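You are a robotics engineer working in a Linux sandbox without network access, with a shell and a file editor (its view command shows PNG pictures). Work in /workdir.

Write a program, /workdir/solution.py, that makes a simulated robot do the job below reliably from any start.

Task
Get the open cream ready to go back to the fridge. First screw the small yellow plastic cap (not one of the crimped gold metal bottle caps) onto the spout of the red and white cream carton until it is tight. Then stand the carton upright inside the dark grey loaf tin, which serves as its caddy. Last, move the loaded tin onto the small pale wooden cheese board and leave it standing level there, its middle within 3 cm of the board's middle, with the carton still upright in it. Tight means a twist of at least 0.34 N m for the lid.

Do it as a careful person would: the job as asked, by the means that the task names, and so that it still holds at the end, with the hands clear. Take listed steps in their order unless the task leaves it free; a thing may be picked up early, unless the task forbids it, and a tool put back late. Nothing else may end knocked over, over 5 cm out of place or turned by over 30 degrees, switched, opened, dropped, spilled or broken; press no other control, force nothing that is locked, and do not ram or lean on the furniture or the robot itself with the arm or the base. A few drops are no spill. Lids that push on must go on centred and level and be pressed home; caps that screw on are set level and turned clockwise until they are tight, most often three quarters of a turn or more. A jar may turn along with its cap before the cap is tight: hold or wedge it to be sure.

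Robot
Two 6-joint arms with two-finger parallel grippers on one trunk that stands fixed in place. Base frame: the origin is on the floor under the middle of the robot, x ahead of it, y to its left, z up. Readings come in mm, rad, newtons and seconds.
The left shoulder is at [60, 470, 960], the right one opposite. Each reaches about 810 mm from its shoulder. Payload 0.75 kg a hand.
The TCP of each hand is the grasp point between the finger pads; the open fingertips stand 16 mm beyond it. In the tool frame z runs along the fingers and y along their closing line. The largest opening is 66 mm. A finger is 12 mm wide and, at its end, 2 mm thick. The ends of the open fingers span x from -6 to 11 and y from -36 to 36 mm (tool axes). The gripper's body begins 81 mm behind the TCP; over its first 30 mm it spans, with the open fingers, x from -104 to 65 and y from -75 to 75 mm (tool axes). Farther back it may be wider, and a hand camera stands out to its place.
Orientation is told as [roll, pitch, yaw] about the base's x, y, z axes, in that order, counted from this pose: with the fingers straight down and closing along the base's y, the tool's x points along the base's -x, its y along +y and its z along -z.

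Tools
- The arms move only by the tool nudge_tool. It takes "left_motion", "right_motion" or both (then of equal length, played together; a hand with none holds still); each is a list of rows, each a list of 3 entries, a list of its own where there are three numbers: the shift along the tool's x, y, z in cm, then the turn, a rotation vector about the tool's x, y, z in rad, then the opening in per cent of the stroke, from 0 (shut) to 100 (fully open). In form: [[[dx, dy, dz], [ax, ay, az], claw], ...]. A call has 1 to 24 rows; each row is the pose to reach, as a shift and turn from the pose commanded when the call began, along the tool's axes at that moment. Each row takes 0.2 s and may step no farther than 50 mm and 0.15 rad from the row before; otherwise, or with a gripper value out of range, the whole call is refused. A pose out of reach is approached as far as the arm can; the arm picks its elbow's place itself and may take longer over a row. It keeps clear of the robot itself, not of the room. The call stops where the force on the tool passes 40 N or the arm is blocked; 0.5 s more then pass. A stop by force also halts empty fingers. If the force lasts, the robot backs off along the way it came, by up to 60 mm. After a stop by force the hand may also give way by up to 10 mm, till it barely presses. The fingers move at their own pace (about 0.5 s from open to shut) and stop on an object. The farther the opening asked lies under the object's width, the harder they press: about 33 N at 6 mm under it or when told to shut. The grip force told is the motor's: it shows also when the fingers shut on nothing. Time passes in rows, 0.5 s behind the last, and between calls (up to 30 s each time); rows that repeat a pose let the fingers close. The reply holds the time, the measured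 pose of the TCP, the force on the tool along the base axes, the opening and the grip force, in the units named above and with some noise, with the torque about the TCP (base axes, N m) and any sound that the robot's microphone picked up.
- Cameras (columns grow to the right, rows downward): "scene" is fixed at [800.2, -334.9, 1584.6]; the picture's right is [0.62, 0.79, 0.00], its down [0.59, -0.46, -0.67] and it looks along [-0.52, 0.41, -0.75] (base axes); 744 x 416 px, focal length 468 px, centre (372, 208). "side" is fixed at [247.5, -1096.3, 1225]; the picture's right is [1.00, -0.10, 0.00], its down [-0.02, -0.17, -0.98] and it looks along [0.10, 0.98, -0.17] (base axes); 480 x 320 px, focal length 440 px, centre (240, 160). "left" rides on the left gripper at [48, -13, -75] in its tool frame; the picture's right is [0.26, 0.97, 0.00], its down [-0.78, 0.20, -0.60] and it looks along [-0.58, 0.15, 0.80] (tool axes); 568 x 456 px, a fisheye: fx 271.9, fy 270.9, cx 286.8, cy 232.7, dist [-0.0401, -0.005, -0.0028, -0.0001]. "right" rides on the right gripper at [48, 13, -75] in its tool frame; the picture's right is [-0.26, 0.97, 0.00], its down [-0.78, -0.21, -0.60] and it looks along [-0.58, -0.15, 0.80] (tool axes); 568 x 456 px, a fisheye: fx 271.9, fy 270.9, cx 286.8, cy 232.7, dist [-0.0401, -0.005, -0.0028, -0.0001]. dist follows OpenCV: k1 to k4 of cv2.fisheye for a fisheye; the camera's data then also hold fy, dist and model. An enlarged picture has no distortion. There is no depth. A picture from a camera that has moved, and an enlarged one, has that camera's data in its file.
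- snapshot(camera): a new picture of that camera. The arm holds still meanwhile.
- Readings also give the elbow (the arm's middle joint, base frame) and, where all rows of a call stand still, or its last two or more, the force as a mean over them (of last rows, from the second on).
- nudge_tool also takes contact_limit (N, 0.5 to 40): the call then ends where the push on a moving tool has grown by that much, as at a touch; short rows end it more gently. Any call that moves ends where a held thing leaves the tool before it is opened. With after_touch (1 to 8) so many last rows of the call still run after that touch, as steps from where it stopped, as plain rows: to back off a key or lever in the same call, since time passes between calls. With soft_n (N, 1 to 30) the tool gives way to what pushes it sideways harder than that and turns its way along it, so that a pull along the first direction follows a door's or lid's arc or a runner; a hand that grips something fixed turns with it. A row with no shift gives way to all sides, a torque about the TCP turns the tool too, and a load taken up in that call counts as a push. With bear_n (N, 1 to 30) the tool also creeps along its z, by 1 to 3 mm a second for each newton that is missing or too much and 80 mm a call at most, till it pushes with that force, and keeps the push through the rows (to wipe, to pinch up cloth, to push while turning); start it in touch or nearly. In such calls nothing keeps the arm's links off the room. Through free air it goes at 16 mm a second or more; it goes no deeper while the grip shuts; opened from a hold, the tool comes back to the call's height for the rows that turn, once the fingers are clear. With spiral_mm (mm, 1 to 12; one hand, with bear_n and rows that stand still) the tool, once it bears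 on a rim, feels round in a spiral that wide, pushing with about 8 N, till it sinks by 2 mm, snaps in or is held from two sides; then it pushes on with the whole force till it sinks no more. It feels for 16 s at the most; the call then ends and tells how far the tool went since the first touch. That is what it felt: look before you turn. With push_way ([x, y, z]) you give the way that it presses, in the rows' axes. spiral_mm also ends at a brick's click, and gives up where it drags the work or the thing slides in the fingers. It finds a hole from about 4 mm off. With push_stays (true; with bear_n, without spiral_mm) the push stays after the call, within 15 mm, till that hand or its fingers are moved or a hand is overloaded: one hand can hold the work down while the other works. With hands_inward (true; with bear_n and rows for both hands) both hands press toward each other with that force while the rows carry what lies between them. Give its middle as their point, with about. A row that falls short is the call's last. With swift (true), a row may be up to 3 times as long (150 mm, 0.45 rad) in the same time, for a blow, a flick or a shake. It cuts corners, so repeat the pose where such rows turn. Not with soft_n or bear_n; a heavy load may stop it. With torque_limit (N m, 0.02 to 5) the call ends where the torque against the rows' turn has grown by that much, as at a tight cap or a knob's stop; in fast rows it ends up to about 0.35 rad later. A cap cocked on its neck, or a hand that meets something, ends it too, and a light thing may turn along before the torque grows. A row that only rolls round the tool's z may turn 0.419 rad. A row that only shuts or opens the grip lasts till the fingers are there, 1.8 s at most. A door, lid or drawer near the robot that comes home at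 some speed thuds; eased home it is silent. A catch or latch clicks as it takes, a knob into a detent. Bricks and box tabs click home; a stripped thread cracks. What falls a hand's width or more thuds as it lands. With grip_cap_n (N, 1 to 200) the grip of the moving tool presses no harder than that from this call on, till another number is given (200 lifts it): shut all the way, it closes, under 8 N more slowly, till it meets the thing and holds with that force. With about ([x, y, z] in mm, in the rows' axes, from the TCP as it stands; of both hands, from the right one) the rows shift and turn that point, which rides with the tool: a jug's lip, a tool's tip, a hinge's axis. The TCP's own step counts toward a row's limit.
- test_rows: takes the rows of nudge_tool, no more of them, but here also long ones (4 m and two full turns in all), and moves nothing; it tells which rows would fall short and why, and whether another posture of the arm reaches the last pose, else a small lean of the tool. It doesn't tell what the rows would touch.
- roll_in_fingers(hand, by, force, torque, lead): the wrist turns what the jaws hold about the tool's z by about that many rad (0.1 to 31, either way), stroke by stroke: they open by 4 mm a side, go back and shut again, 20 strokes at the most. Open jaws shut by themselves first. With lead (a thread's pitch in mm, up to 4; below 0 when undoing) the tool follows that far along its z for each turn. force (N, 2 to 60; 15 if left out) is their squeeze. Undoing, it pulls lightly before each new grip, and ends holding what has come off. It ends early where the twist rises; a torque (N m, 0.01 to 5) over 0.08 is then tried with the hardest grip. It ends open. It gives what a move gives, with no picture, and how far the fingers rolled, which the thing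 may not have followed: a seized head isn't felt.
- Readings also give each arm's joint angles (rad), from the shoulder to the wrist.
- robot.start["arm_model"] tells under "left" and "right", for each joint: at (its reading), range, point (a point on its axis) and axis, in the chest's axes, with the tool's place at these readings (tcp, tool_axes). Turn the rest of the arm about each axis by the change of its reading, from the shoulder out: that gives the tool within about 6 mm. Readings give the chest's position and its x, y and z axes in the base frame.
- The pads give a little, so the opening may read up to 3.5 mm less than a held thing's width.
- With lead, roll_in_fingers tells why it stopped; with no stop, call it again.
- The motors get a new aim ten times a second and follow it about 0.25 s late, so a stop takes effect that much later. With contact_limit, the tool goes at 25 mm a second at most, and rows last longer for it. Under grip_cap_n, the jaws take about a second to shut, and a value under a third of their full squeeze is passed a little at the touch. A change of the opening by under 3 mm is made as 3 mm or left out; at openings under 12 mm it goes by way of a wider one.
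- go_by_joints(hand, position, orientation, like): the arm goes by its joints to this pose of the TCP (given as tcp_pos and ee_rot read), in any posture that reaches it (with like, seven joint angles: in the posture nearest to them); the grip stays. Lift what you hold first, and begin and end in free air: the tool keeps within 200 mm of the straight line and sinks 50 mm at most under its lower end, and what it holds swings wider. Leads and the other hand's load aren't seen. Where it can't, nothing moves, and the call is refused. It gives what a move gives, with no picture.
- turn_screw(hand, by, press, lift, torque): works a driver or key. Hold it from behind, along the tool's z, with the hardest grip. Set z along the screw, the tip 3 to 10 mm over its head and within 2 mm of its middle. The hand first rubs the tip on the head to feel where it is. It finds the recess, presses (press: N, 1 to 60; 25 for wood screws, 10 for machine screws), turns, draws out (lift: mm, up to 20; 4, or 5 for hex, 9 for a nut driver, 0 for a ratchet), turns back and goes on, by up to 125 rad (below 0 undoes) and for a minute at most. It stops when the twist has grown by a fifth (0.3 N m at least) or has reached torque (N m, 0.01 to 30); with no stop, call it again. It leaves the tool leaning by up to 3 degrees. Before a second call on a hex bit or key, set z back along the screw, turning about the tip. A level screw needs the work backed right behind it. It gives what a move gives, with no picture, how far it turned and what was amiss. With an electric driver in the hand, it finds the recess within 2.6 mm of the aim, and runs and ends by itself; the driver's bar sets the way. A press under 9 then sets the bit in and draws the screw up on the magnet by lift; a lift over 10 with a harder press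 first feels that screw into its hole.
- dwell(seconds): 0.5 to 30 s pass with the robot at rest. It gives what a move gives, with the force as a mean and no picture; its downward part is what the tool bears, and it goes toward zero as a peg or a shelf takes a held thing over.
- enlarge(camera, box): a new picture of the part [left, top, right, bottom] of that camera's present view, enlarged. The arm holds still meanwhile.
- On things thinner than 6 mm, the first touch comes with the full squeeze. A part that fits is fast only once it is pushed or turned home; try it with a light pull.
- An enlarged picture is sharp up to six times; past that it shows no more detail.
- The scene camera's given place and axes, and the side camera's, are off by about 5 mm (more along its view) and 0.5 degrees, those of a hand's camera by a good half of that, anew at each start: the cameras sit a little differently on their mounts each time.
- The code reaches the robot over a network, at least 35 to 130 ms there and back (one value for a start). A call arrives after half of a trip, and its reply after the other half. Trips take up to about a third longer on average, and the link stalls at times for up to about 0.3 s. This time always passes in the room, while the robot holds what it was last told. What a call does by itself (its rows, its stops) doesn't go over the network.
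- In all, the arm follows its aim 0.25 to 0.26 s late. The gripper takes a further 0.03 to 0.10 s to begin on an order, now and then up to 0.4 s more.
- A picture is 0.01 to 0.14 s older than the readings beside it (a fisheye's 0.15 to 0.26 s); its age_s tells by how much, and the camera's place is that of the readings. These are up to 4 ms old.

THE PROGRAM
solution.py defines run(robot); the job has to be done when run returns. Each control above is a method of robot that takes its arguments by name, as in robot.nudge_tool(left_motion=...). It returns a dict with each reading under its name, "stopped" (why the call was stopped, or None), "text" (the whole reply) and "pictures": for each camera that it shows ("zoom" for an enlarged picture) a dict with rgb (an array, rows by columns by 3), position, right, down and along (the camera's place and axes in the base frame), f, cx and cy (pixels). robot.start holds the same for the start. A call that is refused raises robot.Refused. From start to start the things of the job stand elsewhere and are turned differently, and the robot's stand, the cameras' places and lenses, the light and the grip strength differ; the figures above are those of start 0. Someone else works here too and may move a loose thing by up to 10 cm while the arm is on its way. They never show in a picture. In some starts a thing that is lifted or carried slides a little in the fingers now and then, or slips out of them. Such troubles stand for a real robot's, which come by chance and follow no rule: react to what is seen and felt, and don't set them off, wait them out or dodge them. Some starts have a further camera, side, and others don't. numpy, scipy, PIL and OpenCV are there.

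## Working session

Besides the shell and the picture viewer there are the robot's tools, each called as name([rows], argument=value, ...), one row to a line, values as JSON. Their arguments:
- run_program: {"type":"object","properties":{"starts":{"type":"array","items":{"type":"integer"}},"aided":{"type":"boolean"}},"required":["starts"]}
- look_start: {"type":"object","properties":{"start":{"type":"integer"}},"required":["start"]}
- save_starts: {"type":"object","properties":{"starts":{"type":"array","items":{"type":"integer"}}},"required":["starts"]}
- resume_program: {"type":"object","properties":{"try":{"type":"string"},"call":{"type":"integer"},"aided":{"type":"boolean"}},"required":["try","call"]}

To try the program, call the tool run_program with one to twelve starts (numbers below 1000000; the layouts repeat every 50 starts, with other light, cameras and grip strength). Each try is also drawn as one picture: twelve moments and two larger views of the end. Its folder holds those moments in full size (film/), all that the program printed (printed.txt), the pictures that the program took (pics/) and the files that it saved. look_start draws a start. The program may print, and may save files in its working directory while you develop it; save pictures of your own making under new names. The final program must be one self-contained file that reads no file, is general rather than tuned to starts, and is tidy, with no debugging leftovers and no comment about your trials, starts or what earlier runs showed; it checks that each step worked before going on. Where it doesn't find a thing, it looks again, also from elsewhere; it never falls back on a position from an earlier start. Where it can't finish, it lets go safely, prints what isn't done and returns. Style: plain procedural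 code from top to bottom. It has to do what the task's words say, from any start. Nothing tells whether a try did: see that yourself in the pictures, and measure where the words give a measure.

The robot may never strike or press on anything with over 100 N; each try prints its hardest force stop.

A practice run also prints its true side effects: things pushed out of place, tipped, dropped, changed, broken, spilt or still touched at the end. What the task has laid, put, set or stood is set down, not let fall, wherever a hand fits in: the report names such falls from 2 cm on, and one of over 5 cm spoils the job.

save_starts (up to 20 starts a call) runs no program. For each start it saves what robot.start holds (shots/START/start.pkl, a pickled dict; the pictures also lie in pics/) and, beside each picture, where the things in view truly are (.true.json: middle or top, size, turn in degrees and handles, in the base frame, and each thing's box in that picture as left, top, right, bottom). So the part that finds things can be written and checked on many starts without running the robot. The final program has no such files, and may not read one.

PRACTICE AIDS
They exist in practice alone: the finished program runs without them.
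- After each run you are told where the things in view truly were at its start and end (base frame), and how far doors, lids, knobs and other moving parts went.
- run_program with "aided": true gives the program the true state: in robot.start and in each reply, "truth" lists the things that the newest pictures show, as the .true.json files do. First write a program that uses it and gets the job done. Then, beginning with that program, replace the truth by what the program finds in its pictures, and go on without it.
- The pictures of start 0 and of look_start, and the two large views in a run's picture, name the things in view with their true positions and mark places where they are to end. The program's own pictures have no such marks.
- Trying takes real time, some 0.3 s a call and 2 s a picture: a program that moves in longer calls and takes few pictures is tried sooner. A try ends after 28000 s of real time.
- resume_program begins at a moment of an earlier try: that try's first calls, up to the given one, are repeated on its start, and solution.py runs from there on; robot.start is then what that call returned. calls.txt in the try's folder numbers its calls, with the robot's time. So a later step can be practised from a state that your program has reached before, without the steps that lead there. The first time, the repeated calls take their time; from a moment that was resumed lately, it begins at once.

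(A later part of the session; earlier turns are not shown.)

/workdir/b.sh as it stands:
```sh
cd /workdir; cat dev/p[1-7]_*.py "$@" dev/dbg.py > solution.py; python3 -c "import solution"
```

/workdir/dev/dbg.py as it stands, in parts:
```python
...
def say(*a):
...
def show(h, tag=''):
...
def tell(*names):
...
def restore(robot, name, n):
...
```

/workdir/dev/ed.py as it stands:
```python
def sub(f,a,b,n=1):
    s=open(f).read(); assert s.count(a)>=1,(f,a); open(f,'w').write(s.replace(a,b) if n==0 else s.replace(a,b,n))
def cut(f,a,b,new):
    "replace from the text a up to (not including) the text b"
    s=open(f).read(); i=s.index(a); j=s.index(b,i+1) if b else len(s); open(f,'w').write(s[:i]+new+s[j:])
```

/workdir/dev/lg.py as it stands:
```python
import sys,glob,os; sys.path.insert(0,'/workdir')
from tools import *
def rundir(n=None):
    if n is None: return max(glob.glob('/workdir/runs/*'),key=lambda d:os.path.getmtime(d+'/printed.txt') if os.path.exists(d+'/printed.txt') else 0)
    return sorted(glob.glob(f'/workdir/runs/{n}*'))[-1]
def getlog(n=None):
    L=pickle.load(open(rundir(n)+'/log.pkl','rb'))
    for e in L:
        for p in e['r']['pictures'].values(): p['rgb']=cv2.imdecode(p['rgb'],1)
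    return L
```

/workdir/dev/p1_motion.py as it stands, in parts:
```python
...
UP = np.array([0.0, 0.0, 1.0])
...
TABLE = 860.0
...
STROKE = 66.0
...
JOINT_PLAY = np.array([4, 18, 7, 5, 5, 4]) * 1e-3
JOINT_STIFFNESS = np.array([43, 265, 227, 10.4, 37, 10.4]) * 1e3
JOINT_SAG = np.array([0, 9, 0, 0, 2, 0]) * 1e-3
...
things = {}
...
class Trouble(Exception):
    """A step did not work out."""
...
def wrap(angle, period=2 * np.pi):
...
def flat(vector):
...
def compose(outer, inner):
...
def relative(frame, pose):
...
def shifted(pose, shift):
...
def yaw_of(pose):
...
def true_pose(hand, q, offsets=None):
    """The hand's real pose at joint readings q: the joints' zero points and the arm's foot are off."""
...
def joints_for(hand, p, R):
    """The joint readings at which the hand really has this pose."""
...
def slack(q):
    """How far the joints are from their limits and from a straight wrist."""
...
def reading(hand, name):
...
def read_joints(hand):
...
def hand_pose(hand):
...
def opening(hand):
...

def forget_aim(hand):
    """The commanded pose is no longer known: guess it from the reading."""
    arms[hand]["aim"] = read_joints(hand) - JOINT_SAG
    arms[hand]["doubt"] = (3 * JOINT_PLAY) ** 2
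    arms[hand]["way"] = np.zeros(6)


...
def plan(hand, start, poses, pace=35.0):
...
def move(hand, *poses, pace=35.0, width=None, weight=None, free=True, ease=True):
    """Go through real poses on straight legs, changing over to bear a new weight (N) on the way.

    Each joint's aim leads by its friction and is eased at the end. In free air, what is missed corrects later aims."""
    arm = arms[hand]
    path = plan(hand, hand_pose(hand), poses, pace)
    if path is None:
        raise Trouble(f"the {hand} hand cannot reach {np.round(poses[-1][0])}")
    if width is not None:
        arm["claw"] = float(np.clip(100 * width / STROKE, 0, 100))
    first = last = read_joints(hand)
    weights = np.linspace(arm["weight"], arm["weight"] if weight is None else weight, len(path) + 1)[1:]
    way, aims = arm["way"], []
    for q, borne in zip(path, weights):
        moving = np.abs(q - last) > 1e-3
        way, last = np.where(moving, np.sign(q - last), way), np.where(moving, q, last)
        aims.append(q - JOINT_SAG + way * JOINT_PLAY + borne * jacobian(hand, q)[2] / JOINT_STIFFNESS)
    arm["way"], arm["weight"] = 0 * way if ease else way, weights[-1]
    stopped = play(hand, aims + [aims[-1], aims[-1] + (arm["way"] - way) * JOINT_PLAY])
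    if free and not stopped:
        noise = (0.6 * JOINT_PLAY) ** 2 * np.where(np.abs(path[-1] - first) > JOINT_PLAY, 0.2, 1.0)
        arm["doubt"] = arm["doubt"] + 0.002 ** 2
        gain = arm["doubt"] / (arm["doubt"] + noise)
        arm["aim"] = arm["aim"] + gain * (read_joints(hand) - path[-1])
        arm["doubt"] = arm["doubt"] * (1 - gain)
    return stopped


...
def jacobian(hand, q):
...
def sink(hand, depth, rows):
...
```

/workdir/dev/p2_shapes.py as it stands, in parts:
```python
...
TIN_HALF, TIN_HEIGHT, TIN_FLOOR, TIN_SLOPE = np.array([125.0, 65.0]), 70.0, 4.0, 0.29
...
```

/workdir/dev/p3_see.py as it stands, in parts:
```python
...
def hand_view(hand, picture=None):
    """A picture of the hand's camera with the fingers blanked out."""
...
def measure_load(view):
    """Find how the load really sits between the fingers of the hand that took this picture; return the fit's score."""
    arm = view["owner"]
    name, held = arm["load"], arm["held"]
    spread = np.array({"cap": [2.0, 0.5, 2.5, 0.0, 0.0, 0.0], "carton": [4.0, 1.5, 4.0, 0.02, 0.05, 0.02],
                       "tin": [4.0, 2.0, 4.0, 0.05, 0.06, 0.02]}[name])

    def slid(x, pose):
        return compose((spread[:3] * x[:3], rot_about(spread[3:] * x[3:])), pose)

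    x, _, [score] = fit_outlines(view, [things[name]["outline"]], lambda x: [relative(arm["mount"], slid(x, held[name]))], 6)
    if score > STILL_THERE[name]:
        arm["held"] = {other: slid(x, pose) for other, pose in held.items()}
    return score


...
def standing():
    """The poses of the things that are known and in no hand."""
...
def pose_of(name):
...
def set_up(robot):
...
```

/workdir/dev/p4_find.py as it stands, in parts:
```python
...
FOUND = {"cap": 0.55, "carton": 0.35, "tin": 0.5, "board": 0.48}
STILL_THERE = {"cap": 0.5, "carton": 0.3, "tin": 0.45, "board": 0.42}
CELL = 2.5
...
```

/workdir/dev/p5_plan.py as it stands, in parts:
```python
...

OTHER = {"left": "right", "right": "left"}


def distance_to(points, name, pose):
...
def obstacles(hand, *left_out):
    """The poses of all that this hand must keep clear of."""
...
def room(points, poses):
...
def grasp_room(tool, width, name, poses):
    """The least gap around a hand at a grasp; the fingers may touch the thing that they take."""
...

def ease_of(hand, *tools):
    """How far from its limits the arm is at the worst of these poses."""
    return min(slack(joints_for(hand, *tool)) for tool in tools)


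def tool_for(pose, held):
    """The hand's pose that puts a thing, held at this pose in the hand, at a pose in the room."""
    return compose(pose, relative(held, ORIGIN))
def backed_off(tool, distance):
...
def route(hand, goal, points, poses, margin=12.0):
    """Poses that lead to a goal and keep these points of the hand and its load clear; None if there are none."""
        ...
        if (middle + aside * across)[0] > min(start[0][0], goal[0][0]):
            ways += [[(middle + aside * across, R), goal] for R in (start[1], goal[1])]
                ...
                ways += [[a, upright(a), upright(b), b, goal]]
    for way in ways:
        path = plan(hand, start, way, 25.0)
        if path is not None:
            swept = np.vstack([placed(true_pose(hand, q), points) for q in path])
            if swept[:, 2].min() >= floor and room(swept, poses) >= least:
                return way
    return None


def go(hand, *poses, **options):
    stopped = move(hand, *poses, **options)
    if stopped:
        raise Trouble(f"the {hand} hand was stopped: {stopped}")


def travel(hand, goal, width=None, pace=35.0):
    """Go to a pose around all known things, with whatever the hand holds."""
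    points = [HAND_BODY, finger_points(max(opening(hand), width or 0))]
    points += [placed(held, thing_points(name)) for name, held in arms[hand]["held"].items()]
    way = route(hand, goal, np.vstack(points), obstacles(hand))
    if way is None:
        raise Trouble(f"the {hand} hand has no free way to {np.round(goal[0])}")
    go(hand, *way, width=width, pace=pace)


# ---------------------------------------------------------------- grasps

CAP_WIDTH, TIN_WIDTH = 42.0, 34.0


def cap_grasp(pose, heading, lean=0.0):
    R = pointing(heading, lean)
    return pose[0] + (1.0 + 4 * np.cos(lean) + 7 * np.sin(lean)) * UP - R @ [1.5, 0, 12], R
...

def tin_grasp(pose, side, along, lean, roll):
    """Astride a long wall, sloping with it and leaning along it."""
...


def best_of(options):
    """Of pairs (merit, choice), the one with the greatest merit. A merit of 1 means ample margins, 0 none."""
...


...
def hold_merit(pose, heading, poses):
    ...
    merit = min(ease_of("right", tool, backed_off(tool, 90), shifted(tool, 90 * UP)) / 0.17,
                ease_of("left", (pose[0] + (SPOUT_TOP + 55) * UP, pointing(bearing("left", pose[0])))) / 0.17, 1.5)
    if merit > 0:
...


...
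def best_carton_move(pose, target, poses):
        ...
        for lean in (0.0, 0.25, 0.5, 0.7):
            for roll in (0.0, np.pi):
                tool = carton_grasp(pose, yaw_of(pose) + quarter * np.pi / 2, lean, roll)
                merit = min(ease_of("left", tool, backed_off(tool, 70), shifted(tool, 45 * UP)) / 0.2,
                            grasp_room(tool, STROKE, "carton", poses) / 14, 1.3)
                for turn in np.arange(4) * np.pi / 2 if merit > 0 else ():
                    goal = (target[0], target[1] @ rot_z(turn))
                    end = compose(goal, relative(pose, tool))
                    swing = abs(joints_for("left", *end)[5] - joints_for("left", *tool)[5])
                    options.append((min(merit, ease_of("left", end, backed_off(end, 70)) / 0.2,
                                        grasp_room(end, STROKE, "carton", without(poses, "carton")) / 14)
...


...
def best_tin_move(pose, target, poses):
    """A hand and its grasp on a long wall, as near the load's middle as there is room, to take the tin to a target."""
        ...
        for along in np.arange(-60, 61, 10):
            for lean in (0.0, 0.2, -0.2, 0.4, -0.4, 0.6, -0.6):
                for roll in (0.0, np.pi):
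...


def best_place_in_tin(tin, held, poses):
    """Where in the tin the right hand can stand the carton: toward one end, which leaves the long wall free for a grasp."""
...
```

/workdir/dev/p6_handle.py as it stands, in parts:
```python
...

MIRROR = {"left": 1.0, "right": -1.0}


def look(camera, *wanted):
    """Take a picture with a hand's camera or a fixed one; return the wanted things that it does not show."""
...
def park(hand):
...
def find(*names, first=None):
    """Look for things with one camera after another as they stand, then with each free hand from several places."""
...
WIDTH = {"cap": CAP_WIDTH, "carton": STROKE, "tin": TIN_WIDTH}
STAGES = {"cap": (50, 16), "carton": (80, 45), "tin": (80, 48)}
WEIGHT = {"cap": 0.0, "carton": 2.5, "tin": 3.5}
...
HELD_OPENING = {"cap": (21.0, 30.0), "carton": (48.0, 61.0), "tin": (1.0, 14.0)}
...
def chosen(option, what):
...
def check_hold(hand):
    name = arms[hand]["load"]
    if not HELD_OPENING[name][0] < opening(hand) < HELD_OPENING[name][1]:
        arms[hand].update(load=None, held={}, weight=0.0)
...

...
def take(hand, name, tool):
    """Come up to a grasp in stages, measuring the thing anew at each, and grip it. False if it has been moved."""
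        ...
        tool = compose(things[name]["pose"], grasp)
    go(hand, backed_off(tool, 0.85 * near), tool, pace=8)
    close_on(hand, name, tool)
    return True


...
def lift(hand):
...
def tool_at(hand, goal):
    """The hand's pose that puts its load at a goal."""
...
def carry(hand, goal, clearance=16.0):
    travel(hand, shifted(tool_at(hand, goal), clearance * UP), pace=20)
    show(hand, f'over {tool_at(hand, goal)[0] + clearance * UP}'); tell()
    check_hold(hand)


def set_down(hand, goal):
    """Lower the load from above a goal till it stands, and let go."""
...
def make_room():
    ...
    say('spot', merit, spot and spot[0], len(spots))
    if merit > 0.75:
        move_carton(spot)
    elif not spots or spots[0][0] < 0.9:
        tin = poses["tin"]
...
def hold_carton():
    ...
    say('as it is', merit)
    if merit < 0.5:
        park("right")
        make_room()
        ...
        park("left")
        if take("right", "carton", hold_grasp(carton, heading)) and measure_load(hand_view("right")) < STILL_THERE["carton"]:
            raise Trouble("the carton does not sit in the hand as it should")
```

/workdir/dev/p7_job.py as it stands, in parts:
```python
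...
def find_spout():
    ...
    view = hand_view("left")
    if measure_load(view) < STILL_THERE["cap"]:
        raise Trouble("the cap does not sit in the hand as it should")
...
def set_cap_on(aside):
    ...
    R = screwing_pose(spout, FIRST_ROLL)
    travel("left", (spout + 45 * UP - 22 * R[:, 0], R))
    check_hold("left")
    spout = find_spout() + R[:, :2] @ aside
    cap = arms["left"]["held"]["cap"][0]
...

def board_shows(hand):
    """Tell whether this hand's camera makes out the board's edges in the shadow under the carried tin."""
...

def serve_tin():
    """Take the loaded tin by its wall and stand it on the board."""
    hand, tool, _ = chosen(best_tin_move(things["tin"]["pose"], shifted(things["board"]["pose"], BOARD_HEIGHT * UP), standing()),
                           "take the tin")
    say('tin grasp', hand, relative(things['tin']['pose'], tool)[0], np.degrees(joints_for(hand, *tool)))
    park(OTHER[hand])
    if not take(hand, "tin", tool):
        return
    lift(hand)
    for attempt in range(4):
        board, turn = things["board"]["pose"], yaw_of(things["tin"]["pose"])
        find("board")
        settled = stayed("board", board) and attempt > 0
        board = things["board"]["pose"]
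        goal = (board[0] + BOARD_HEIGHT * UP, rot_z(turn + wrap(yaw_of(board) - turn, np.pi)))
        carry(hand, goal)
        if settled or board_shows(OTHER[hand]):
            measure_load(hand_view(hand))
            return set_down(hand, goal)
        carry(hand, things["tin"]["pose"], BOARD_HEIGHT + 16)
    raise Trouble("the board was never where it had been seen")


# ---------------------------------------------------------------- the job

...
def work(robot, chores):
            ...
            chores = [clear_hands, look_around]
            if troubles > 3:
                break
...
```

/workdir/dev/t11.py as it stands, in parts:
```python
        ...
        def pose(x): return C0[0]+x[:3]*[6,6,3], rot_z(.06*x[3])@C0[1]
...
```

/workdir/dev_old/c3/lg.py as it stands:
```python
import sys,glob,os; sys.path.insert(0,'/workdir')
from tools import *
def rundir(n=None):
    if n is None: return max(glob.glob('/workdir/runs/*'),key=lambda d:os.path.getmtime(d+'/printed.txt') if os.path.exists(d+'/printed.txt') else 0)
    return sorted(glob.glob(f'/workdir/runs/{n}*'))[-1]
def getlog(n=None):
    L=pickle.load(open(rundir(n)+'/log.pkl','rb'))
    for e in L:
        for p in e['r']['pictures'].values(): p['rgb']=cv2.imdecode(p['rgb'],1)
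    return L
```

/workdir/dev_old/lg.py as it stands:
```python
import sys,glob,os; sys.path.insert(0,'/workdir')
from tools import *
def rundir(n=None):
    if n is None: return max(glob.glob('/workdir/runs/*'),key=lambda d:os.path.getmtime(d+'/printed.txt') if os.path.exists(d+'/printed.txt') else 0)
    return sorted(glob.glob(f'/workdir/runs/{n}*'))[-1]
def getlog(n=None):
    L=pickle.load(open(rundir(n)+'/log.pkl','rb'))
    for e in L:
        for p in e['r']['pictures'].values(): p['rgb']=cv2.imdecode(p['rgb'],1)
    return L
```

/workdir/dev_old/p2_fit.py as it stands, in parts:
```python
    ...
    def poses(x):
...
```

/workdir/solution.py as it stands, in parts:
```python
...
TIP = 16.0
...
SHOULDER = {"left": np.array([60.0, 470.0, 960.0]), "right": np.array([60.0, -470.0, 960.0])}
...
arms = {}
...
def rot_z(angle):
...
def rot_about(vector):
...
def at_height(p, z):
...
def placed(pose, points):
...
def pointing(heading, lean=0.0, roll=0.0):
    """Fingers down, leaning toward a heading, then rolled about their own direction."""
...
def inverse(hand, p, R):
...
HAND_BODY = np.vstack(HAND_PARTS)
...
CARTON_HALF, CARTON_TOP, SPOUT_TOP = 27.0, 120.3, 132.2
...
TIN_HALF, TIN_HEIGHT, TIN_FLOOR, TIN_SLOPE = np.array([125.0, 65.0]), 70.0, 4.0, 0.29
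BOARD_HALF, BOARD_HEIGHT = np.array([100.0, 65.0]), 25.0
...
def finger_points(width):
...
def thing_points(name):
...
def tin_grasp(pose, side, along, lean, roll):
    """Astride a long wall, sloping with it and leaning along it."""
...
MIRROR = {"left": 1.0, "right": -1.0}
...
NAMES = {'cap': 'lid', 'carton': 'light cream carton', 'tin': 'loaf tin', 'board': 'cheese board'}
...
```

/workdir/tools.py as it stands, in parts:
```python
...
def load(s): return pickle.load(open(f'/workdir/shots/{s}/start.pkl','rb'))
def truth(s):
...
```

View /workdir/start0/pics/000_scene.png

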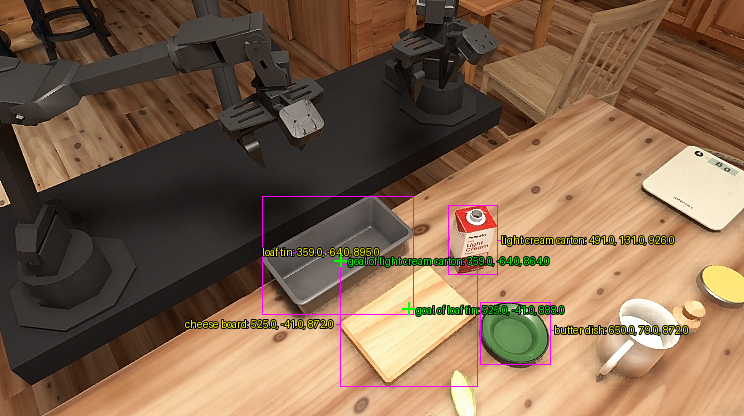

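```bash
cd /workdir; cat > dev/t17.py <<'E'
import sys; sys.path.insert(0,'dev')
from ov import *
from solution import *
np.set_printoptions(precision=2,suppress=True,linewidth=200)
for h in SHOULDER: arms[h]={'offsets':np.zeros(9)}
def q2(h,tool): return inverse(h,*tool)[2]
def endgrasp(pose,end,across,lean):
    R=pose[1]@rot_about([0,TIN_SLOPE*end,0])@pointing(np.pi/2,lean,0)
    return placed(pose,np.array([end*110.5,across,TIN_HEIGHT-33]))-R@[3,0,TIP],R
for s in range(20):
    T=truth(s); P={n:np.array(T[NAMES[n]]['centre'][:2]) for n in ('tin','board')}
    tin=(at_height(P['tin'],860),rot_z(np.pi/2)); goal=(at_height(P['board'],900),rot_z(np.pi/2))
    out=f"{s:2d} tin {P['tin']} board {P['board']}"
    one={h:[q2(h,tin_grasp(p,1,0,-0.6*m,0)) for p in (tin,goal)] for h,m in MIRROR.items()}
    two={h:[q2(h,tin_grasp(p,1,60*m,-0.6*m,0)) for p in (tin,goal)] for h,m in MIRROR.items()}
    end={h:[max(q2(h,endgrasp(p,m,0,l)) for l in (-0.5,0,0.5)) for p in (tin,goal)] for h,m in MIRROR.items()}
    print(out,'| one',*[np.array(v) for v in one.values()],'| two',*[np.array(v) for v in two.values()],'| ends',*[np.array(v) for v in end.values()])
E
python3 dev/t17.py
```

```text
 0 tin [359. -64.] board [525. -41.] | one [1.58 1.06] [2.05 1.4 ] | two [1.83 1.34] [2.23 1.59] | ends [1.75 1.26] [2.18 1.55]
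 1 tin [ 350. -200.] board [ 494. -140.] | one [0.7 0.2] [2.44 1.8 ] | two [1.2  0.98] [2.54 1.92] | ends [1.06 0.84] [2.52 1.9 ]
 2 tin [ 373. -174.] board [525. -53.] | one [0.88 0.99] [2.32 1.44] | two [1.29 1.29] [2.43 1.62] | ends [1.17 1.2 ] [2.41 1.58]
 3 tin [374. -36.] board [525.   7.] | one [1.67 1.29] [1.92 1.2 ] | two [1.9 1.5] [2.11 1.44] | ends [1.82 1.44] [2.07 1.39]
 4 tin [355. -58.] board [ 525. -114.] | one [1.61 0.35] [2.04 1.62] | two [1.86 0.98] [2.22 1.76] | ends [1.78 0.85] [2.18 1.73]
 5 tin [ 403. -257.] board [554. -90.] | one [0.2  0.33] [2.38 1.43] | two [0.38 0.96] [2.43 1.59] | ends [0.2  0.83] [2.42 1.56]
 6 tin [432. -30.] board [575. -26.] | one [1.54 0.84] [1.75 1.09] | two [1.76 1.15] [1.94 1.32] | ends [1.69 1.07] [1.89 1.28]
 7 tin [ 364. -156.] board [ 525. -108.] | one [1.05 0.49] [2.3  1.61] | two [1.41 1.02] [2.43 1.75] | ends [1.3  0.89] [2.4  1.72]
 8 tin [398. -92.] board [ 552. -140.] | one [1.35 0.2 ] [2.04 1.58] | two [1.62 0.56] [2.2  1.69] | ends [1.54 0.2 ] [2.16 1.67]
 9 tin [376. 116.] board [525.  38.] | one [2.18 1.41] [1.24 1.05] | two [2.33 1.6 ] [1.55 1.33] | ends [2.28 1.54] [1.48 1.27]
10 tin [369.   3.] board [525. -70.] | one [1.83 0.88] [1.79 1.5 ] | two [2.04 1.21] [2.   1.66] | ends [1.97 1.12] [1.95 1.63]
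11 tin [ 356. -189.] board [525. -78.] | one [0.8  0.81] [2.4  1.52] | two [1.25 1.18] [2.51 1.68] | ends [1.12 1.08] [2.48 1.65]
12 tin [ 347. -123.] board [525. -10.] | one [1.31 1.21] [2.25 1.28] | two [1.61 1.45] [2.41 1.5 ] | ends [1.51 1.38] [2.37 1.45]
13 tin [ 349. -192.] board [498. -90.] | one [0.79 0.89] [2.42 1.66] | two [1.25 1.24] [2.53 1.81] | ends [1.12 1.14] [2.51 1.78]
14 tin [ 355. -142.] board [525. -66.] | one [1.17 0.9 ] [2.29 1.48] | two [1.5  1.23] [2.43 1.65] | ends [1.4  1.14] [2.39 1.62]
15 tin [360. -82.] board [525. -39.] | one [1.49 1.07] [2.1  1.39] | two [1.76 1.34] [2.27 1.58] | ends [1.67 1.26] [2.23 1.54]
16 tin [377. -51.] board [525.  33.] | one [1.6  1.39] [1.96 1.07] | two [1.84 1.58] [2.15 1.35] | ends [1.76 1.52] [2.1  1.29]
17 tin [ 354. -233.] board [525. -62.] | one [0.2  0.93] [2.49 1.47] | two [0.95 1.25] [2.57 1.64] | ends [0.76 1.16] [2.55 1.61]
18 tin [ 359. -208.] board [525. -91.] | one [0.53 0.7 ] [2.43 1.56] | two [1.12 1.11] [2.52 1.71] | ends [0.97 1.  ] [2.5  1.68]
19 tin [ 396. -180.] board [ 541. -140.] | one [0.72 0.2 ] [2.27 1.62] | two [1.19 0.67] [2.37 1.74] | ends [1.06 0.39] [2.35 1.72]
```

```bash
cd /workdir; python3 dev/ov.py 020_start2 80,82,84,89,104,108 2>&1 | tail -3; cat dev/pics.py; ls runs/020_start2/pics | head -80 | tr '\n' ' '
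```

```text
    return S.hand_view(h,e['r']['pictures'][h]) if h in S.arms else S.room_view(h,e['r']['pictures'][h])
                         ~~~~~~~~~~~~~~~~~~^^^
KeyError: 'left'
import sys; sys.path.insert(0,'/workdir/dev')
from lg import *
L=getlog(sys.argv[1]); ims=[];lab=[]; a,b=int(sys.argv[2]),int(sys.argv[3]); cams=sys.argv[4].split(',') if len(sys.argv)>4 else None
for e in L:
    if e['name'] in('snapshot','enlarge') and a<=e['n']<=b:
        for c,p in e['r']['pictures'].items():
            if not cams or c in cams: ims.append(cv2.resize(p['rgb'],(568,456))); lab.append(f"{e['n']} {c}")
cols=min(len(ims),3 if len(ims)<=6 else 4 if len(ims)<=12 else 5)
sheet(ims,cols,'a.jpg',lab,min(1,1500/568/cols)); print(lab)
000_left.json 000_left.png 000_right.json 000_right.png 000_scene.json 000_scene.png 000_side.json 000_side.png 001_scene.json 001_scene.png 002_side.json 002_side.png 006_right.json 006_right.png 010_left.json 010_left.png 012_left.json 012_left.png 015_left.json 015_left.png 020_left.json 020_left.png 032_right.json 032_right.png 034_right.json 034_right.png 038_right.json 038_right.png 040_left.json 040_left.png 043_left.json 043_left.png 049_left.json 049_left.png 058_right.json 058_right.png 076_right.json 076_right.png 083_right.json 083_right.png 085_right.json 085_right.png 086_scene.json 086_scene.png 092_right.json 092_right.png 095_right.json 095_right.png 097_right.json 097_right.png 102_right.json 102_right.png 103_scene.json 103_scene.png 105_left.json 105_left.png 108_scene.json 108_scene.png 110_right.json 110_right.png 118_scene.json 118_scene.png 120_right.json 120_right.png 122_right.json 122_right.png 127_right.json 127_right.png 128_scene.json 128_scene.png 131_right.json 131_right.png 
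```

```bash
cd /workdir; python3 dev/pics.py 020_start2 78 108 right
```

```text
['78 right', '82 right', '89 right', '98 right', '100 right', '104 right', '108 right']
```

View /workdir/v/a.jpg

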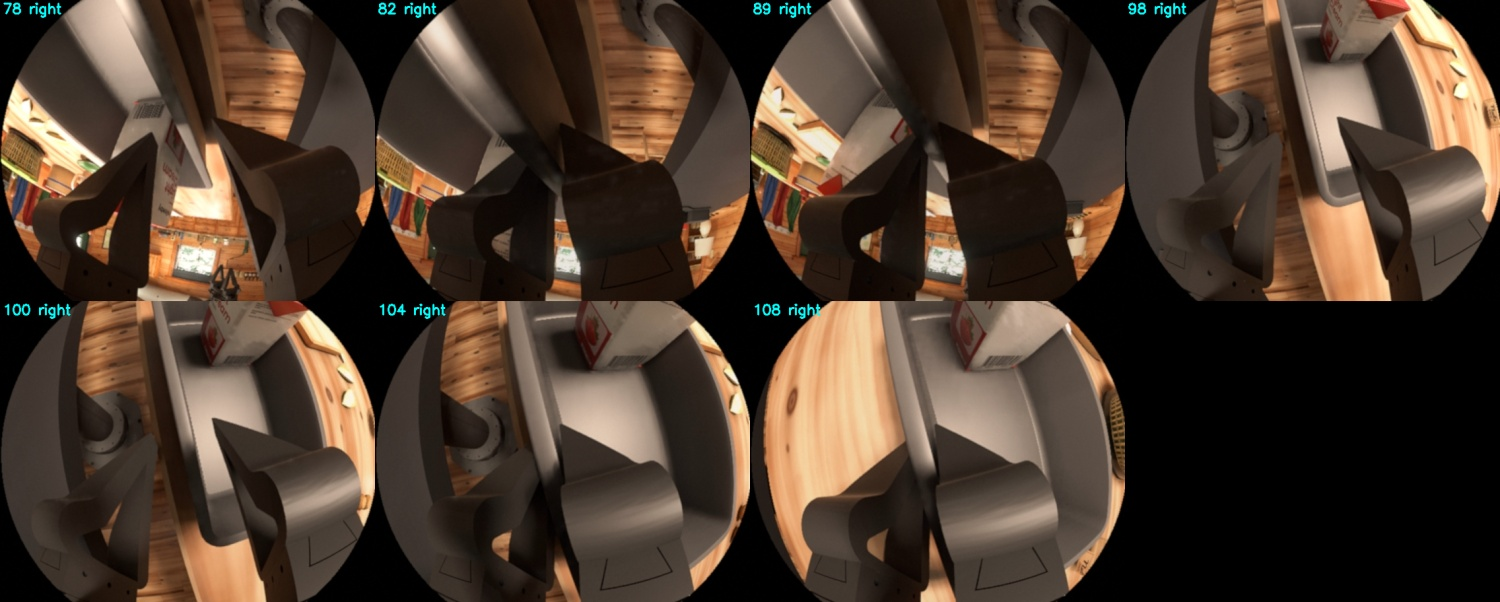

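```bash
cd /workdir; mkdir -p dev_old/c4 && cp dev/p[1-7]_*.py dev/dbg.py dev_old/c4/; cat > /tmp/e1.py <<'E'
import sys; sys.path.insert(0,'/workdir/dev')
from ed import *
f='dev/p1_motion.py'
sub(f,'''def forget_aim(hand):
    """The commanded pose is no longer known: guess it from the reading."""
    arms[hand]["aim"] = read_joints(hand) - JOINT_SAG
''','''def resting_aim(hand, q, weight):
    """The aim that holds the joints at q against the arm's own weight and a load's, in N."""
    return q - JOINT_SAG + weight * jacobian(hand, q)[2] / JOINT_STIFFNESS


def forget_aim(hand):
    """The commanded pose is no longer known: guess it from the reading."""
    arms[hand]["aim"] = resting_aim(hand, read_joints(hand), arms[hand]["weight"])
''')
sub(f,'aims.append(q - JOINT_SAG + way * JOINT_PLAY + borne * jacobian(hand, q)[2] / JOINT_STIFFNESS)','aims.append(resting_aim(hand, q, borne) + way * JOINT_PLAY)')

f='dev/p5_plan.py'
sub(f,'''def ease_of(hand, *tools):
    """How far from its limits the arm is at the worst of these poses."""
    return min(slack(joints_for(hand, *tool)) for tool in tools)
''','''def ease_of(hand, *tools):
    """How far the arm is from its limits, and from being stretched, at the worst of these poses.

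    Stretched, it reads its own friction as a large force and stops."""
    joints = np.array([joints_for(hand, *tool) for tool in tools])
    return min(slack(joints), 0.45 * (joints[:, 2].min() - 0.68))
''')
sub(f,'''    for way in ways:
        path = plan(hand, start, way, 25.0)
        if path is not None:
            swept = np.vstack([placed(true_pose(hand, q), points) for q in path])
            if swept[:, 2].min() >= floor and room(swept, poses) >= least:
                return way
    return None
''','''    options, bent = [], min(1.1, joints_for(hand, *start)[2], joints_for(hand, *goal)[2]) - 0.08
    for way in ways:
        path = plan(hand, start, way, 25.0)
        if path is not None:
            swept = np.vstack([placed(true_pose(hand, q), points) for q in path])
            if swept[:, 2].min() >= floor and room(swept, poses) >= least:
                options.append((min(q[2] for q in path), way))
                if options[-1][0] > bent:
                    break
    return best_of(options)[1]
''')
cut(f,'def go(hand','# ---------------------------------------------------------------- grasps','''def go(hand, *poses, **options):
    """Make a short move; after a stop try once more, as the joints' friction alone may read as too much force."""
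    stopped = move(hand, *poses, **options) and move(hand, poses[-1], **options)
    if stopped:
        raise Trouble(f"the {hand} hand was stopped: {stopped}")


def travel(hand, goal, width=None, pace=35.0):
    """Go to a pose around all known things, with whatever the hand holds."""
    points = [HAND_BODY, finger_points(max(opening(hand), width or 0))]
    points += [placed(held, thing_points(name)) for name, held in arms[hand]["held"].items()]
    for slower in (1.0, 0.6, 0.4):
        way = route(hand, goal, np.vstack(points), obstacles(hand))
        if way is None:
            raise Trouble(f"the {hand} hand has no free way to {np.round(goal[0])}")
        stopped = move(hand, *way, width=width, pace=slower * pace)
        check_hold(hand)
        if not stopped:
            return
    raise Trouble(f"the {hand} hand was stopped: {stopped}")


''')
cut(f,'def tin_grasp','def best_of','''def tin_grasp(pose, hand, side, along, lean):
    """Deep astride a long wall, sloping with it and leaning along it, with the camera on the inner side."""
    R = pose[1] @ rot_about([-TIN_SLOPE * side, 0, 0]) @ pointing(0.0, lean, np.pi * (side * MIRROR[hand] < 0))
    return placed(pose, np.array([along, side * 46.4, TIN_HEIGHT - 47])) - R @ [3, 0, TIP], R


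''')
sub(f,'''                for roll in (0.0, np.pi):
                    tool = tin_grasp(pose, side, along, lean, roll)
                    goal = (target[0], rot_z(wrap(yaw_of(target) - yaw_of(pose), np.pi)) @ pose[1])
                    end = compose(goal, relative(pose, tool))
                    merit = min(ease_of(hand, tool, backed_off(tool, 80), shifted(end, 20 * UP), backed_off(end, 60)) / 0.2, 1.2)
                    if merit > 0 and abs(joints_for(hand, *end)[5] - joints_for(hand, *tool)[5]) < 3:
                        merit = min(merit, *(grasp_room(backed_off(tool, back), TIN_WIDTH, "tin", poses) / 12 for back in (0, 30, 60)))
                        options.append((merit - 0.012 * abs(along - balance) - 0.3 * abs(lean), (hand, tool, goal)))
''','''                tool = tin_grasp(pose, hand, side, along, lean)
                goal = (target[0], rot_z(wrap(yaw_of(target) - yaw_of(pose), np.pi)) @ pose[1])
                end = compose(goal, relative(pose, tool))
                merit = min(ease_of(hand, tool, backed_off(tool, 90), shifted(end, 20 * UP), backed_off(end, 70)) / 0.2, 1.2)
                if merit > 0 and abs(joints_for(hand, *end)[5] - joints_for(hand, *tool)[5]) < 3:
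                    merit = min(merit, *(grasp_room(backed_off(tool, back), TIN_WIDTH, "tin", poses) / 10 for back in (0, 30, 60)))
                    options.append((merit - 0.01 * abs(along - balance) - 0.2 * abs(lean), (hand, tool, goal)))
''')
sub(f,'for lean in (0.0, 0.2, -0.2, 0.4, -0.4, 0.6, -0.6):','for lean in np.linspace(-0.6, 0.6, 9):')
sub(f,'''OTHER = {"left": "right", "right": "left"}
''','''OTHER = {"left": "right", "right": "left"}
MIRROR = {"left": 1.0, "right": -1.0}
''')
sub(f,'''                ease_of("left", (pose[0] + (SPOUT_TOP + 55) * UP,''','''                ease_of("left", (pose[0] + (SPOUT_TOP + 35) * UP,''')

f='dev/p6_handle.py'
sub(f,'''MIRROR = {"left": 1.0, "right": -1.0}


''','''
''')
sub(f,'''    if not HELD_OPENING[name][0] < opening(hand)''','''    if name and not HELD_OPENING[name][0] < opening(hand)''')
sub(f,'"tin": (80, 48)}','"tin": (90, 60)}')
sub(f,'''    go(hand, backed_off(tool, 0.85 * near), tool, pace=8)
''','''    go(hand, backed_off(tool, 0.85 * near), tool, pace=8)
    if hand_pose(hand)[0][2] > tool[0][2] + 1 and name == "cap":
        sink(hand, hand_pose(hand)[0][2] - tool[0][2], 1)
''')
sub(f,'''    show(hand, f'over {tool_at(hand, goal)[0] + clearance * UP}'); tell()
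    check_hold(hand)
''','''    show(hand, f'over {tool_at(hand, goal)[0] + clearance * UP}'); tell()
''')
f='dev/p4_find.py'
sub(f,'STILL_THERE = {"cap": 0.5,','IN_HAND = {"cap": 0.3, "carton": 0.3, "tin": 0.42}\nSTILL_THERE = {"cap": 0.5,')
f='dev/p3_see.py'
sub(f,'if score > STILL_THERE[name]:\n        arm["held"]','if score > IN_HAND[name]:\n        arm["held"]')
sub('dev/p6_handle.py','measure_load(hand_view("right")) < STILL_THERE["carton"]','measure_load(hand_view("right")) < IN_HAND["carton"]')
f='dev/p7_job.py'
sub(f,'measure_load(view) < STILL_THERE["cap"]','measure_load(view) < IN_HAND["cap"]')
sub(f,'''    travel("left", (spout + 45 * UP - 22 * R[:, 0], R))
    check_hold("left")
''','''    travel("left", (spout + 45 * UP - 22 * R[:, 0], R))
''')
cut(f,'def board_shows','# ---------------------------------------------------------------- the job','''def serve_tin():
    """Take the loaded tin by its wall and carry it onto the board in short steps, watching the board and the hold."""
    hand, tool, _ = chosen(best_tin_move(things["tin"]["pose"], shifted(things["board"]["pose"], BOARD_HEIGHT * UP), standing()),
                           "take the tin")
    say('tin grasp', hand, relative(things['tin']['pose'], tool)[0], np.degrees(joints_for(hand, *tool)))
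    park(OTHER[hand])
    if not take(hand, "tin", tool):
        return
    lift(hand)
    for step in [0.0] + [45.0] * 12:
        find("board")
        board, tin = things["board"]["pose"], pose_of("tin")
        rest, turn = board[0] - at_height(tin[0], TABLE), wrap(yaw_of(board) - yaw_of(tin), np.pi)
        share = min(1.0, step / max(flat(rest), 150 * abs(turn), 1.0))
        goal = (at_height(tin[0] + share * rest, TABLE + BOARD_HEIGHT), rot_z(yaw_of(tin) + share * turn))
        carry(hand, goal, 20.0)
        measure_load(hand_view(hand))
        if share == 1.0:
            return set_down(hand, goal)
    raise Trouble("the tin did not get over the board")


''')
sub(f,'if troubles > 3:','if troubles > 5:')
E
python3 /tmp/e1.py && sh b.sh && cat > dev/t18.py <<'E'
import sys; sys.path.insert(0,'dev')
from ov import *
from solution import *
np.set_printoptions(precision=2,suppress=True,linewidth=200)
for s in range(20):
    class R: start=load(s)
    set_up(R); T=truth(s)
    for n in ('tin','board'): things[n]['pose']=(np.array([*T[NAMES[n]]['centre'][:2],860.]),rot_z(np.radians(T[NAMES[n]]['yaw'])))
    tin=things['tin']['pose']; line=f"{s} {tin[0][:2]} {things['board']['pose'][0][:2]}"
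    for a in (55,-55):
        things['carton']['pose']=compose(tin,(np.array([a,0,4.]),np.eye(3)))
        m,c=best_tin_move(tin,shifted(things['board']['pose'],25*UP),standing())
        if c:
            h,tool,goal=c; g=relative(tin,tool); end=compose(goal,g)
            line+=f" | {m:.2f} {h[0]} tip {placed(g,np.array([3,0,16.]))[0]:.0f} lean {np.arcsin(g[1][0,2]):.2f} cam_in {(g[1]@[0,-13*MIRROR[h],0])[1]:.0f} q2 {joints_for(h,*end)[2]:.2f} q5 {joints_for(h,*tool)[5]:.1f} {joints_for(h,*end)[5]:.1f}"
    print(line)
E
python3 dev/t18.py; python3 dev/t10.py
```

```text
0 [359. -64.] [525. -41.] | 0.90 r tip 10 lean 0.45 cam_in -12 q2 1.30 q5 2.5 2.2 | 0.47 l tip -10 lean -0.60 cam_in -12 q2 1.03 q5 -2.5 -2.1
1 [ 350. -200.] [ 494. -140.] | 0.92 r tip -0 lean 0.30 cam_in -12 q2 1.69 q5 2.4 2.1 | 0.62 r tip 20 lean 0.00 cam_in -12 q2 1.39 q5 2.8 2.5
2 [ 373. -174.] [525. -53.] | 0.92 r tip -0 lean 0.30 cam_in -12 q2 1.26 q5 2.4 2.3 | 0.22 l tip 10 lean -0.60 cam_in -12 q2 1.08 q5 -2.6 -2.1
3 [374. -36.] [525.   7.] | 0.62 r tip -20 lean 0.45 cam_in -12 q2 1.22 q5 2.4 2.2 | 0.76 l tip 10 lean -0.45 cam_in -12 q2 1.24 q5 -2.6 -2.2
4 [355. -58.] [ 525. -114.] | 0.92 r tip -0 lean 0.30 cam_in -12 q2 1.49 q5 2.7 2.2 | 0.31 r tip 10 lean 0.00 cam_in -12 q2 1.20 q5 2.9 2.4
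5 [ 403. -257.] [554. -90.] | 0.92 r tip 0 lean 0.30 cam_in -12 q2 1.28 q5 1.9 2.2 | 0.12 r tip 20 lean 0.15 cam_in -12 q2 1.04 q5 2.3 2.3
6 [432. -30.] [575. -26.] | 0.51 r tip 10 lean 0.60 cam_in -12 q2 1.10 q5 2.0 1.9 | 0.09 l tip 30 lean -0.60 cam_in -12 q2 1.04 q5 -2.1 -2.0
7 [ 364. -156.] [ 525. -108.] | 0.92 r tip -0 lean 0.30 cam_in -12 q2 1.47 q5 2.5 2.2 | 0.53 r tip 10 lean 0.00 cam_in -12 q2 1.17 q5 2.8 2.4
8 [398. -92.] [ 552. -140.] | 0.92 r tip -0 lean 0.30 cam_in -12 q2 1.46 q5 2.5 2.1 | 0.53 r tip 10 lean 0.00 cam_in -12 q2 1.18 q5 2.7 2.4
9 [376. 116.] [525.  38.] | 0.51 r tip 10 lean 0.60 cam_in -12 q2 1.05 q5 2.6 2.1 | 0.90 l tip -10 lean -0.45 cam_in -12 q2 1.28 q5 -2.3 -2.2
10 [369.   3.] [525. -70.] | 0.92 r tip 0 lean 0.30 cam_in -12 q2 1.33 q5 2.7 2.3 | 0.19 l tip 20 lean -0.60 cam_in -12 q2 1.04 q5 -2.1 -2.1
11 [ 356. -189.] [525. -78.] | 0.92 r tip -0 lean 0.30 cam_in -12 q2 1.36 q5 2.4 2.2 | 0.24 r tip 30 lean 0.15 cam_in -12 q2 1.08 q5 2.7 2.4
12 [ 347. -123.] [525. -10.] | 0.78 r tip -0 lean 0.45 cam_in -12 q2 1.20 q5 2.3 2.2 | 0.57 l tip 10 lean -0.45 cam_in -12 q2 1.16 q5 -2.8 -2.2
13 [ 349. -192.] [498. -90.] | 0.92 r tip -0 lean 0.30 cam_in -12 q2 1.51 q5 2.4 2.3 | 0.53 r tip 10 lean 0.00 cam_in -12 q2 1.20 q5 2.8 2.5
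14 [ 355. -142.] [525. -66.] | 0.92 r tip -0 lean 0.30 cam_in -12 q2 1.31 q5 2.5 2.3 | 0.21 l tip 20 lean -0.60 cam_in -12 q2 1.06 q5 -2.6 -2.1
15 [360. -82.] [525. -39.] | 0.90 r tip 10 lean 0.45 cam_in -12 q2 1.29 q5 2.4 2.2 | 0.50 l tip -10 lean -0.60 cam_in -12 q2 1.05 q5 -2.6 -2.1
16 [377. -51.] [525.  33.] | 0.51 r tip 10 lean 0.60 cam_in -12 q2 1.08 q5 2.0 2.1 | 0.90 l tip -10 lean -0.45 cam_in -12 q2 1.26 q5 -2.7 -2.2
17 [ 354. -233.] [525. -62.] | 0.92 r tip -0 lean 0.30 cam_in -12 q2 1.30 q5 2.2 2.3 | 0.12 r tip 20 lean 0.15 cam_in -12 q2 1.04 q5 2.6 2.4
18 [ 359. -208.] [525. -91.] | 0.92 r tip -0 lean 0.30 cam_in -12 q2 1.41 q5 2.3 2.2 | 0.40 r tip 30 lean 0.15 cam_in -12 q2 1.14 q5 2.6 2.4
19 [ 396. -180.] [ 541. -140.] | 0.92 r tip -0 lean 0.30 cam_in -12 q2 1.50 q5 2.3 2.1 | 0.57 r tip 20 lean 0.00 cam_in -12 q2 1.19 q5 2.7 2.4
0 carton [491. 131.] 67 tin [359. -64.] cap [420. 219.] now -1.3 0.8 | spot 0.78 [349. 146.] 25 move 1.15 lean 29 0.6s
1 carton [492.  52.] 68 tin [ 350. -200.] cap [389. 120.] now -1.3 1.3 | spot 0.20 [340.  48.] 48 move 1.16 lean 40 1.0s
2 carton [411. 125.] 40 tin [ 373. -174.] cap [420. 207.] now 0.8 -0.1 | spot 1.14 [363. 118.] 35 move 1.25 lean 14 0.5s
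3 carton [502. 252.] 45 tin [374. -36.] cap [420. 267.] now -1.3 -1.4 | spot 0.74 [364. 146.] 35 move 1.24 lean 14 0.3s
4 carton [538. 126.] 1 tin [355. -58.] cap [420. 146.] now -1.3 -1.6 | spot -0.08 [345. 202.] 42 move 1.05 lean 40 0.9s
5 carton [354. 127.] -6 tin [ 403. -257.] cap [449. 170.] now -1.3 1.1 | spot 1.24 [354. 118.] 35 move 1.21 lean 14 0.6s
6 carton [421. 172.] -13 tin [432. -30.] cap [470. 234.] now -1.3 -0.5 | spot 0.51 [421. 146.] 35 move 1.21 lean 14 0.6s
7 carton [335. 162.] 15 tin [ 364. -156.] cap [420. 152.] now -0.8 -0.1 | spot 1.12 [335.  90.] 15 move 1.25 lean 14 1.4s
8 carton [520.  33.] -3 tin [398. -92.] cap [447. 120.] now -1.3 -1.1 | spot -0.58 [388. 160.] 48 move 0.17 lean 40 0.8s
9 carton [532. 307.] 34 tin [376. 116.] cap [420. 298.] now -1.3 -1.3 0.1s
10 carton [362. 175.] 5 tin [369.   3.] cap [420. 190.] now -1.3 -0.9 0.1s
11 carton [336.  63.] 33 tin [ 356. -189.] cap [420. 182.] now 0.8 1.5 | spot 1.07 [336. 118.] 35 move 1.25 lean 14 0.5s
12 carton [393.  64.] 37 tin [ 347. -123.] cap [420. 250.] now -0.0 1.5 | spot 1.50 [337. 118.] 35 move 1.20 lean 29 0.5s
13 carton [438.  99.] 24 tin [ 349. -192.] cap [393. 170.] now -0.2 -0.5 | spot 0.98 [339.  76.] 15 move 1.20 lean 29 0.9s
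14 carton [335.  43.] -10 tin [ 355. -142.] cap [420. 194.] now 0.4 1.5 | spot 1.43 [335. 118.] 35 move 1.17 lean 29 0.5s
15 carton [392. 126.] 17 tin [360. -82.] cap [420. 221.] now 0.5 0.3 | spot 0.89 [350. 146.] 35 move 1.23 lean 14 0.8s
16 carton [517. 284.] -4 tin [377. -51.] cap [420. 293.] now -1.3 -1.4 | spot 0.98 [367. 174.] 42 move 1.23 lean 14 0.3s
17 carton [496. 109.] 47 tin [ 354. -233.] cap [420. 198.] now -1.3 0.9 | spot 1.36 [344. 118.] 35 move 1.20 lean 29 0.6s
18 carton [503. 216.] 56 tin [ 359. -208.] cap [420. 169.] now -1.3 -1.5 | spot 1.05 [349.  90.] 15 move 1.23 lean 14 0.9s
19 carton [544.  23.] 19 tin [ 396. -180.] cap [436. 120.] now -1.3 -0.0 | spot -0.75 [386. 202.] 48 move 0.06 lean 40 0.4s
```

```bash
cd /workdir; cat > /tmp/e2.py <<'E'
import sys; sys.path.insert(0,'/workdir/dev')
from ed import *
f='dev/p5_plan.py'
cut(f,'def best_place_in_tin',None,'''def on_board():
    return shifted(things["board"]["pose"], BOARD_HEIGHT * UP)


def best_place_in_tin(tin, held, poses):
    """Where in the tin the right hand can stand the carton: toward the end that leaves the best grasp on the tin."""
    options = []
    for along in (55, -55):
        p = placed(tin, np.array([along, 0.0, TIN_FLOOR]))
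        onward = best_tin_move(tin, on_board(), {**standing(), "carton": (p, tin[1])})[0]
        for turn in np.radians(np.arange(0, 360, 7.5)):
            goal = (p, tin[1] @ rot_z(turn))
            tool = tool_for(goal, held)
            merit = min(ease_of("right", tool, backed_off(tool, 70), shifted(tool, 95 * UP)) / 0.17, 1.2)
            if merit > 0:
                merit = min(merit, *(grasp_room(backed_off(tool, back), STROKE, "carton", poses) / 12 for back in (0, 35, 70)))
                options.append((min(merit - 0.3 * abs(np.sin(2 * turn)), onward + 0.2) + 0.1 * merit, goal))
    return best_of(options)
''')
f='dev/p7_job.py'
sub(f,'''best_tin_move(things["tin"]["pose"], shifted(things["board"]["pose"], BOARD_HEIGHT * UP), standing()),
                           "take the tin")''','''best_tin_move(things["tin"]["pose"], on_board(), standing()), "take the tin")''')
f='dev/p6_handle.py'
sub(f,'if merit > 0.75:','if merit > 0.62:')
sub(f,'spots[0][0] < 0.9','spots[0][0] < 0.75')
sub(f,'if merit < 0.5:\n        park("right")','if merit < 0.45:\n        park("right")')
E
python3 /tmp/e2.py; cat > dev/x10.py <<'E'


def run(robot):
    restore(robot, '020_start2', 74)
    work(robot, [])
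E
sh b.sh dev/x10.py; sed -n 70,78p runs/020_start2/calls.txt | cut -c1-120
```

```text
70 115.0 s nudge_tool
71 117.7 s nudge_tool
72 118.7 s nudge_tool
73 121.0 s nudge_tool
74 121.1 s snapshot
75 126.9 s nudge_tool
76 126.9 s snapshot
77 129.0 s nudge_tool
78 129.0 s snapshot
```

resume_program(try="020_start2", call=74, aided=true)

```text
start 2: the program ran to its end; ended at 379 s after 173 calls; force stops 0; side effects: butter dish was pushed out of place; endive was pushed out of place; cheese board was pushed out of place; picture: runs/021_start2/film.png
truly, at the start (base frame, mm): light cream carton middle [411.0, 125.0, 926.0], turned 130.0 degrees; loaf tin top [373.0, -174.0, 864.0], turned 90.0 degrees; loaf tin middle [373.0, -174.0, 895.0], turned 90.0 degrees; cheese board middle [525.0, -53.0, 872.0], turned 90.0 degrees; lid middle [420.0, 207.0, 865.0], turned 90.0 degrees; butter dish middle [650.0, 67.0, 872.0], turned 90.0 degrees
truly, at the end (base frame, mm): light cream carton middle [539.0, -1.0, 930.0], turned 87.0 degrees; loaf tin top [533.0, -59.0, 864.0], turned 90.0 degrees; loaf tin middle [533.0, -59.0, 895.0], turned 90.0 degrees; cheese board middle [649.0, -13.0, 872.0], turned 90.0 degrees; walnut middle [635.0, -445.0, 875.0], turned 90.0 degrees; walnut middle [650.0, -402.0, 875.0], turned 140.0 degrees; lid middle [539.0, -1.0, 995.0], turned -33.0 degrees
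trouble: the carton was not found
trouble: the carton was not found
trouble: the carton was not found
trouble: the carton was not found
trouble: the carton was not found
trouble: the carton was not found
not done: []
```

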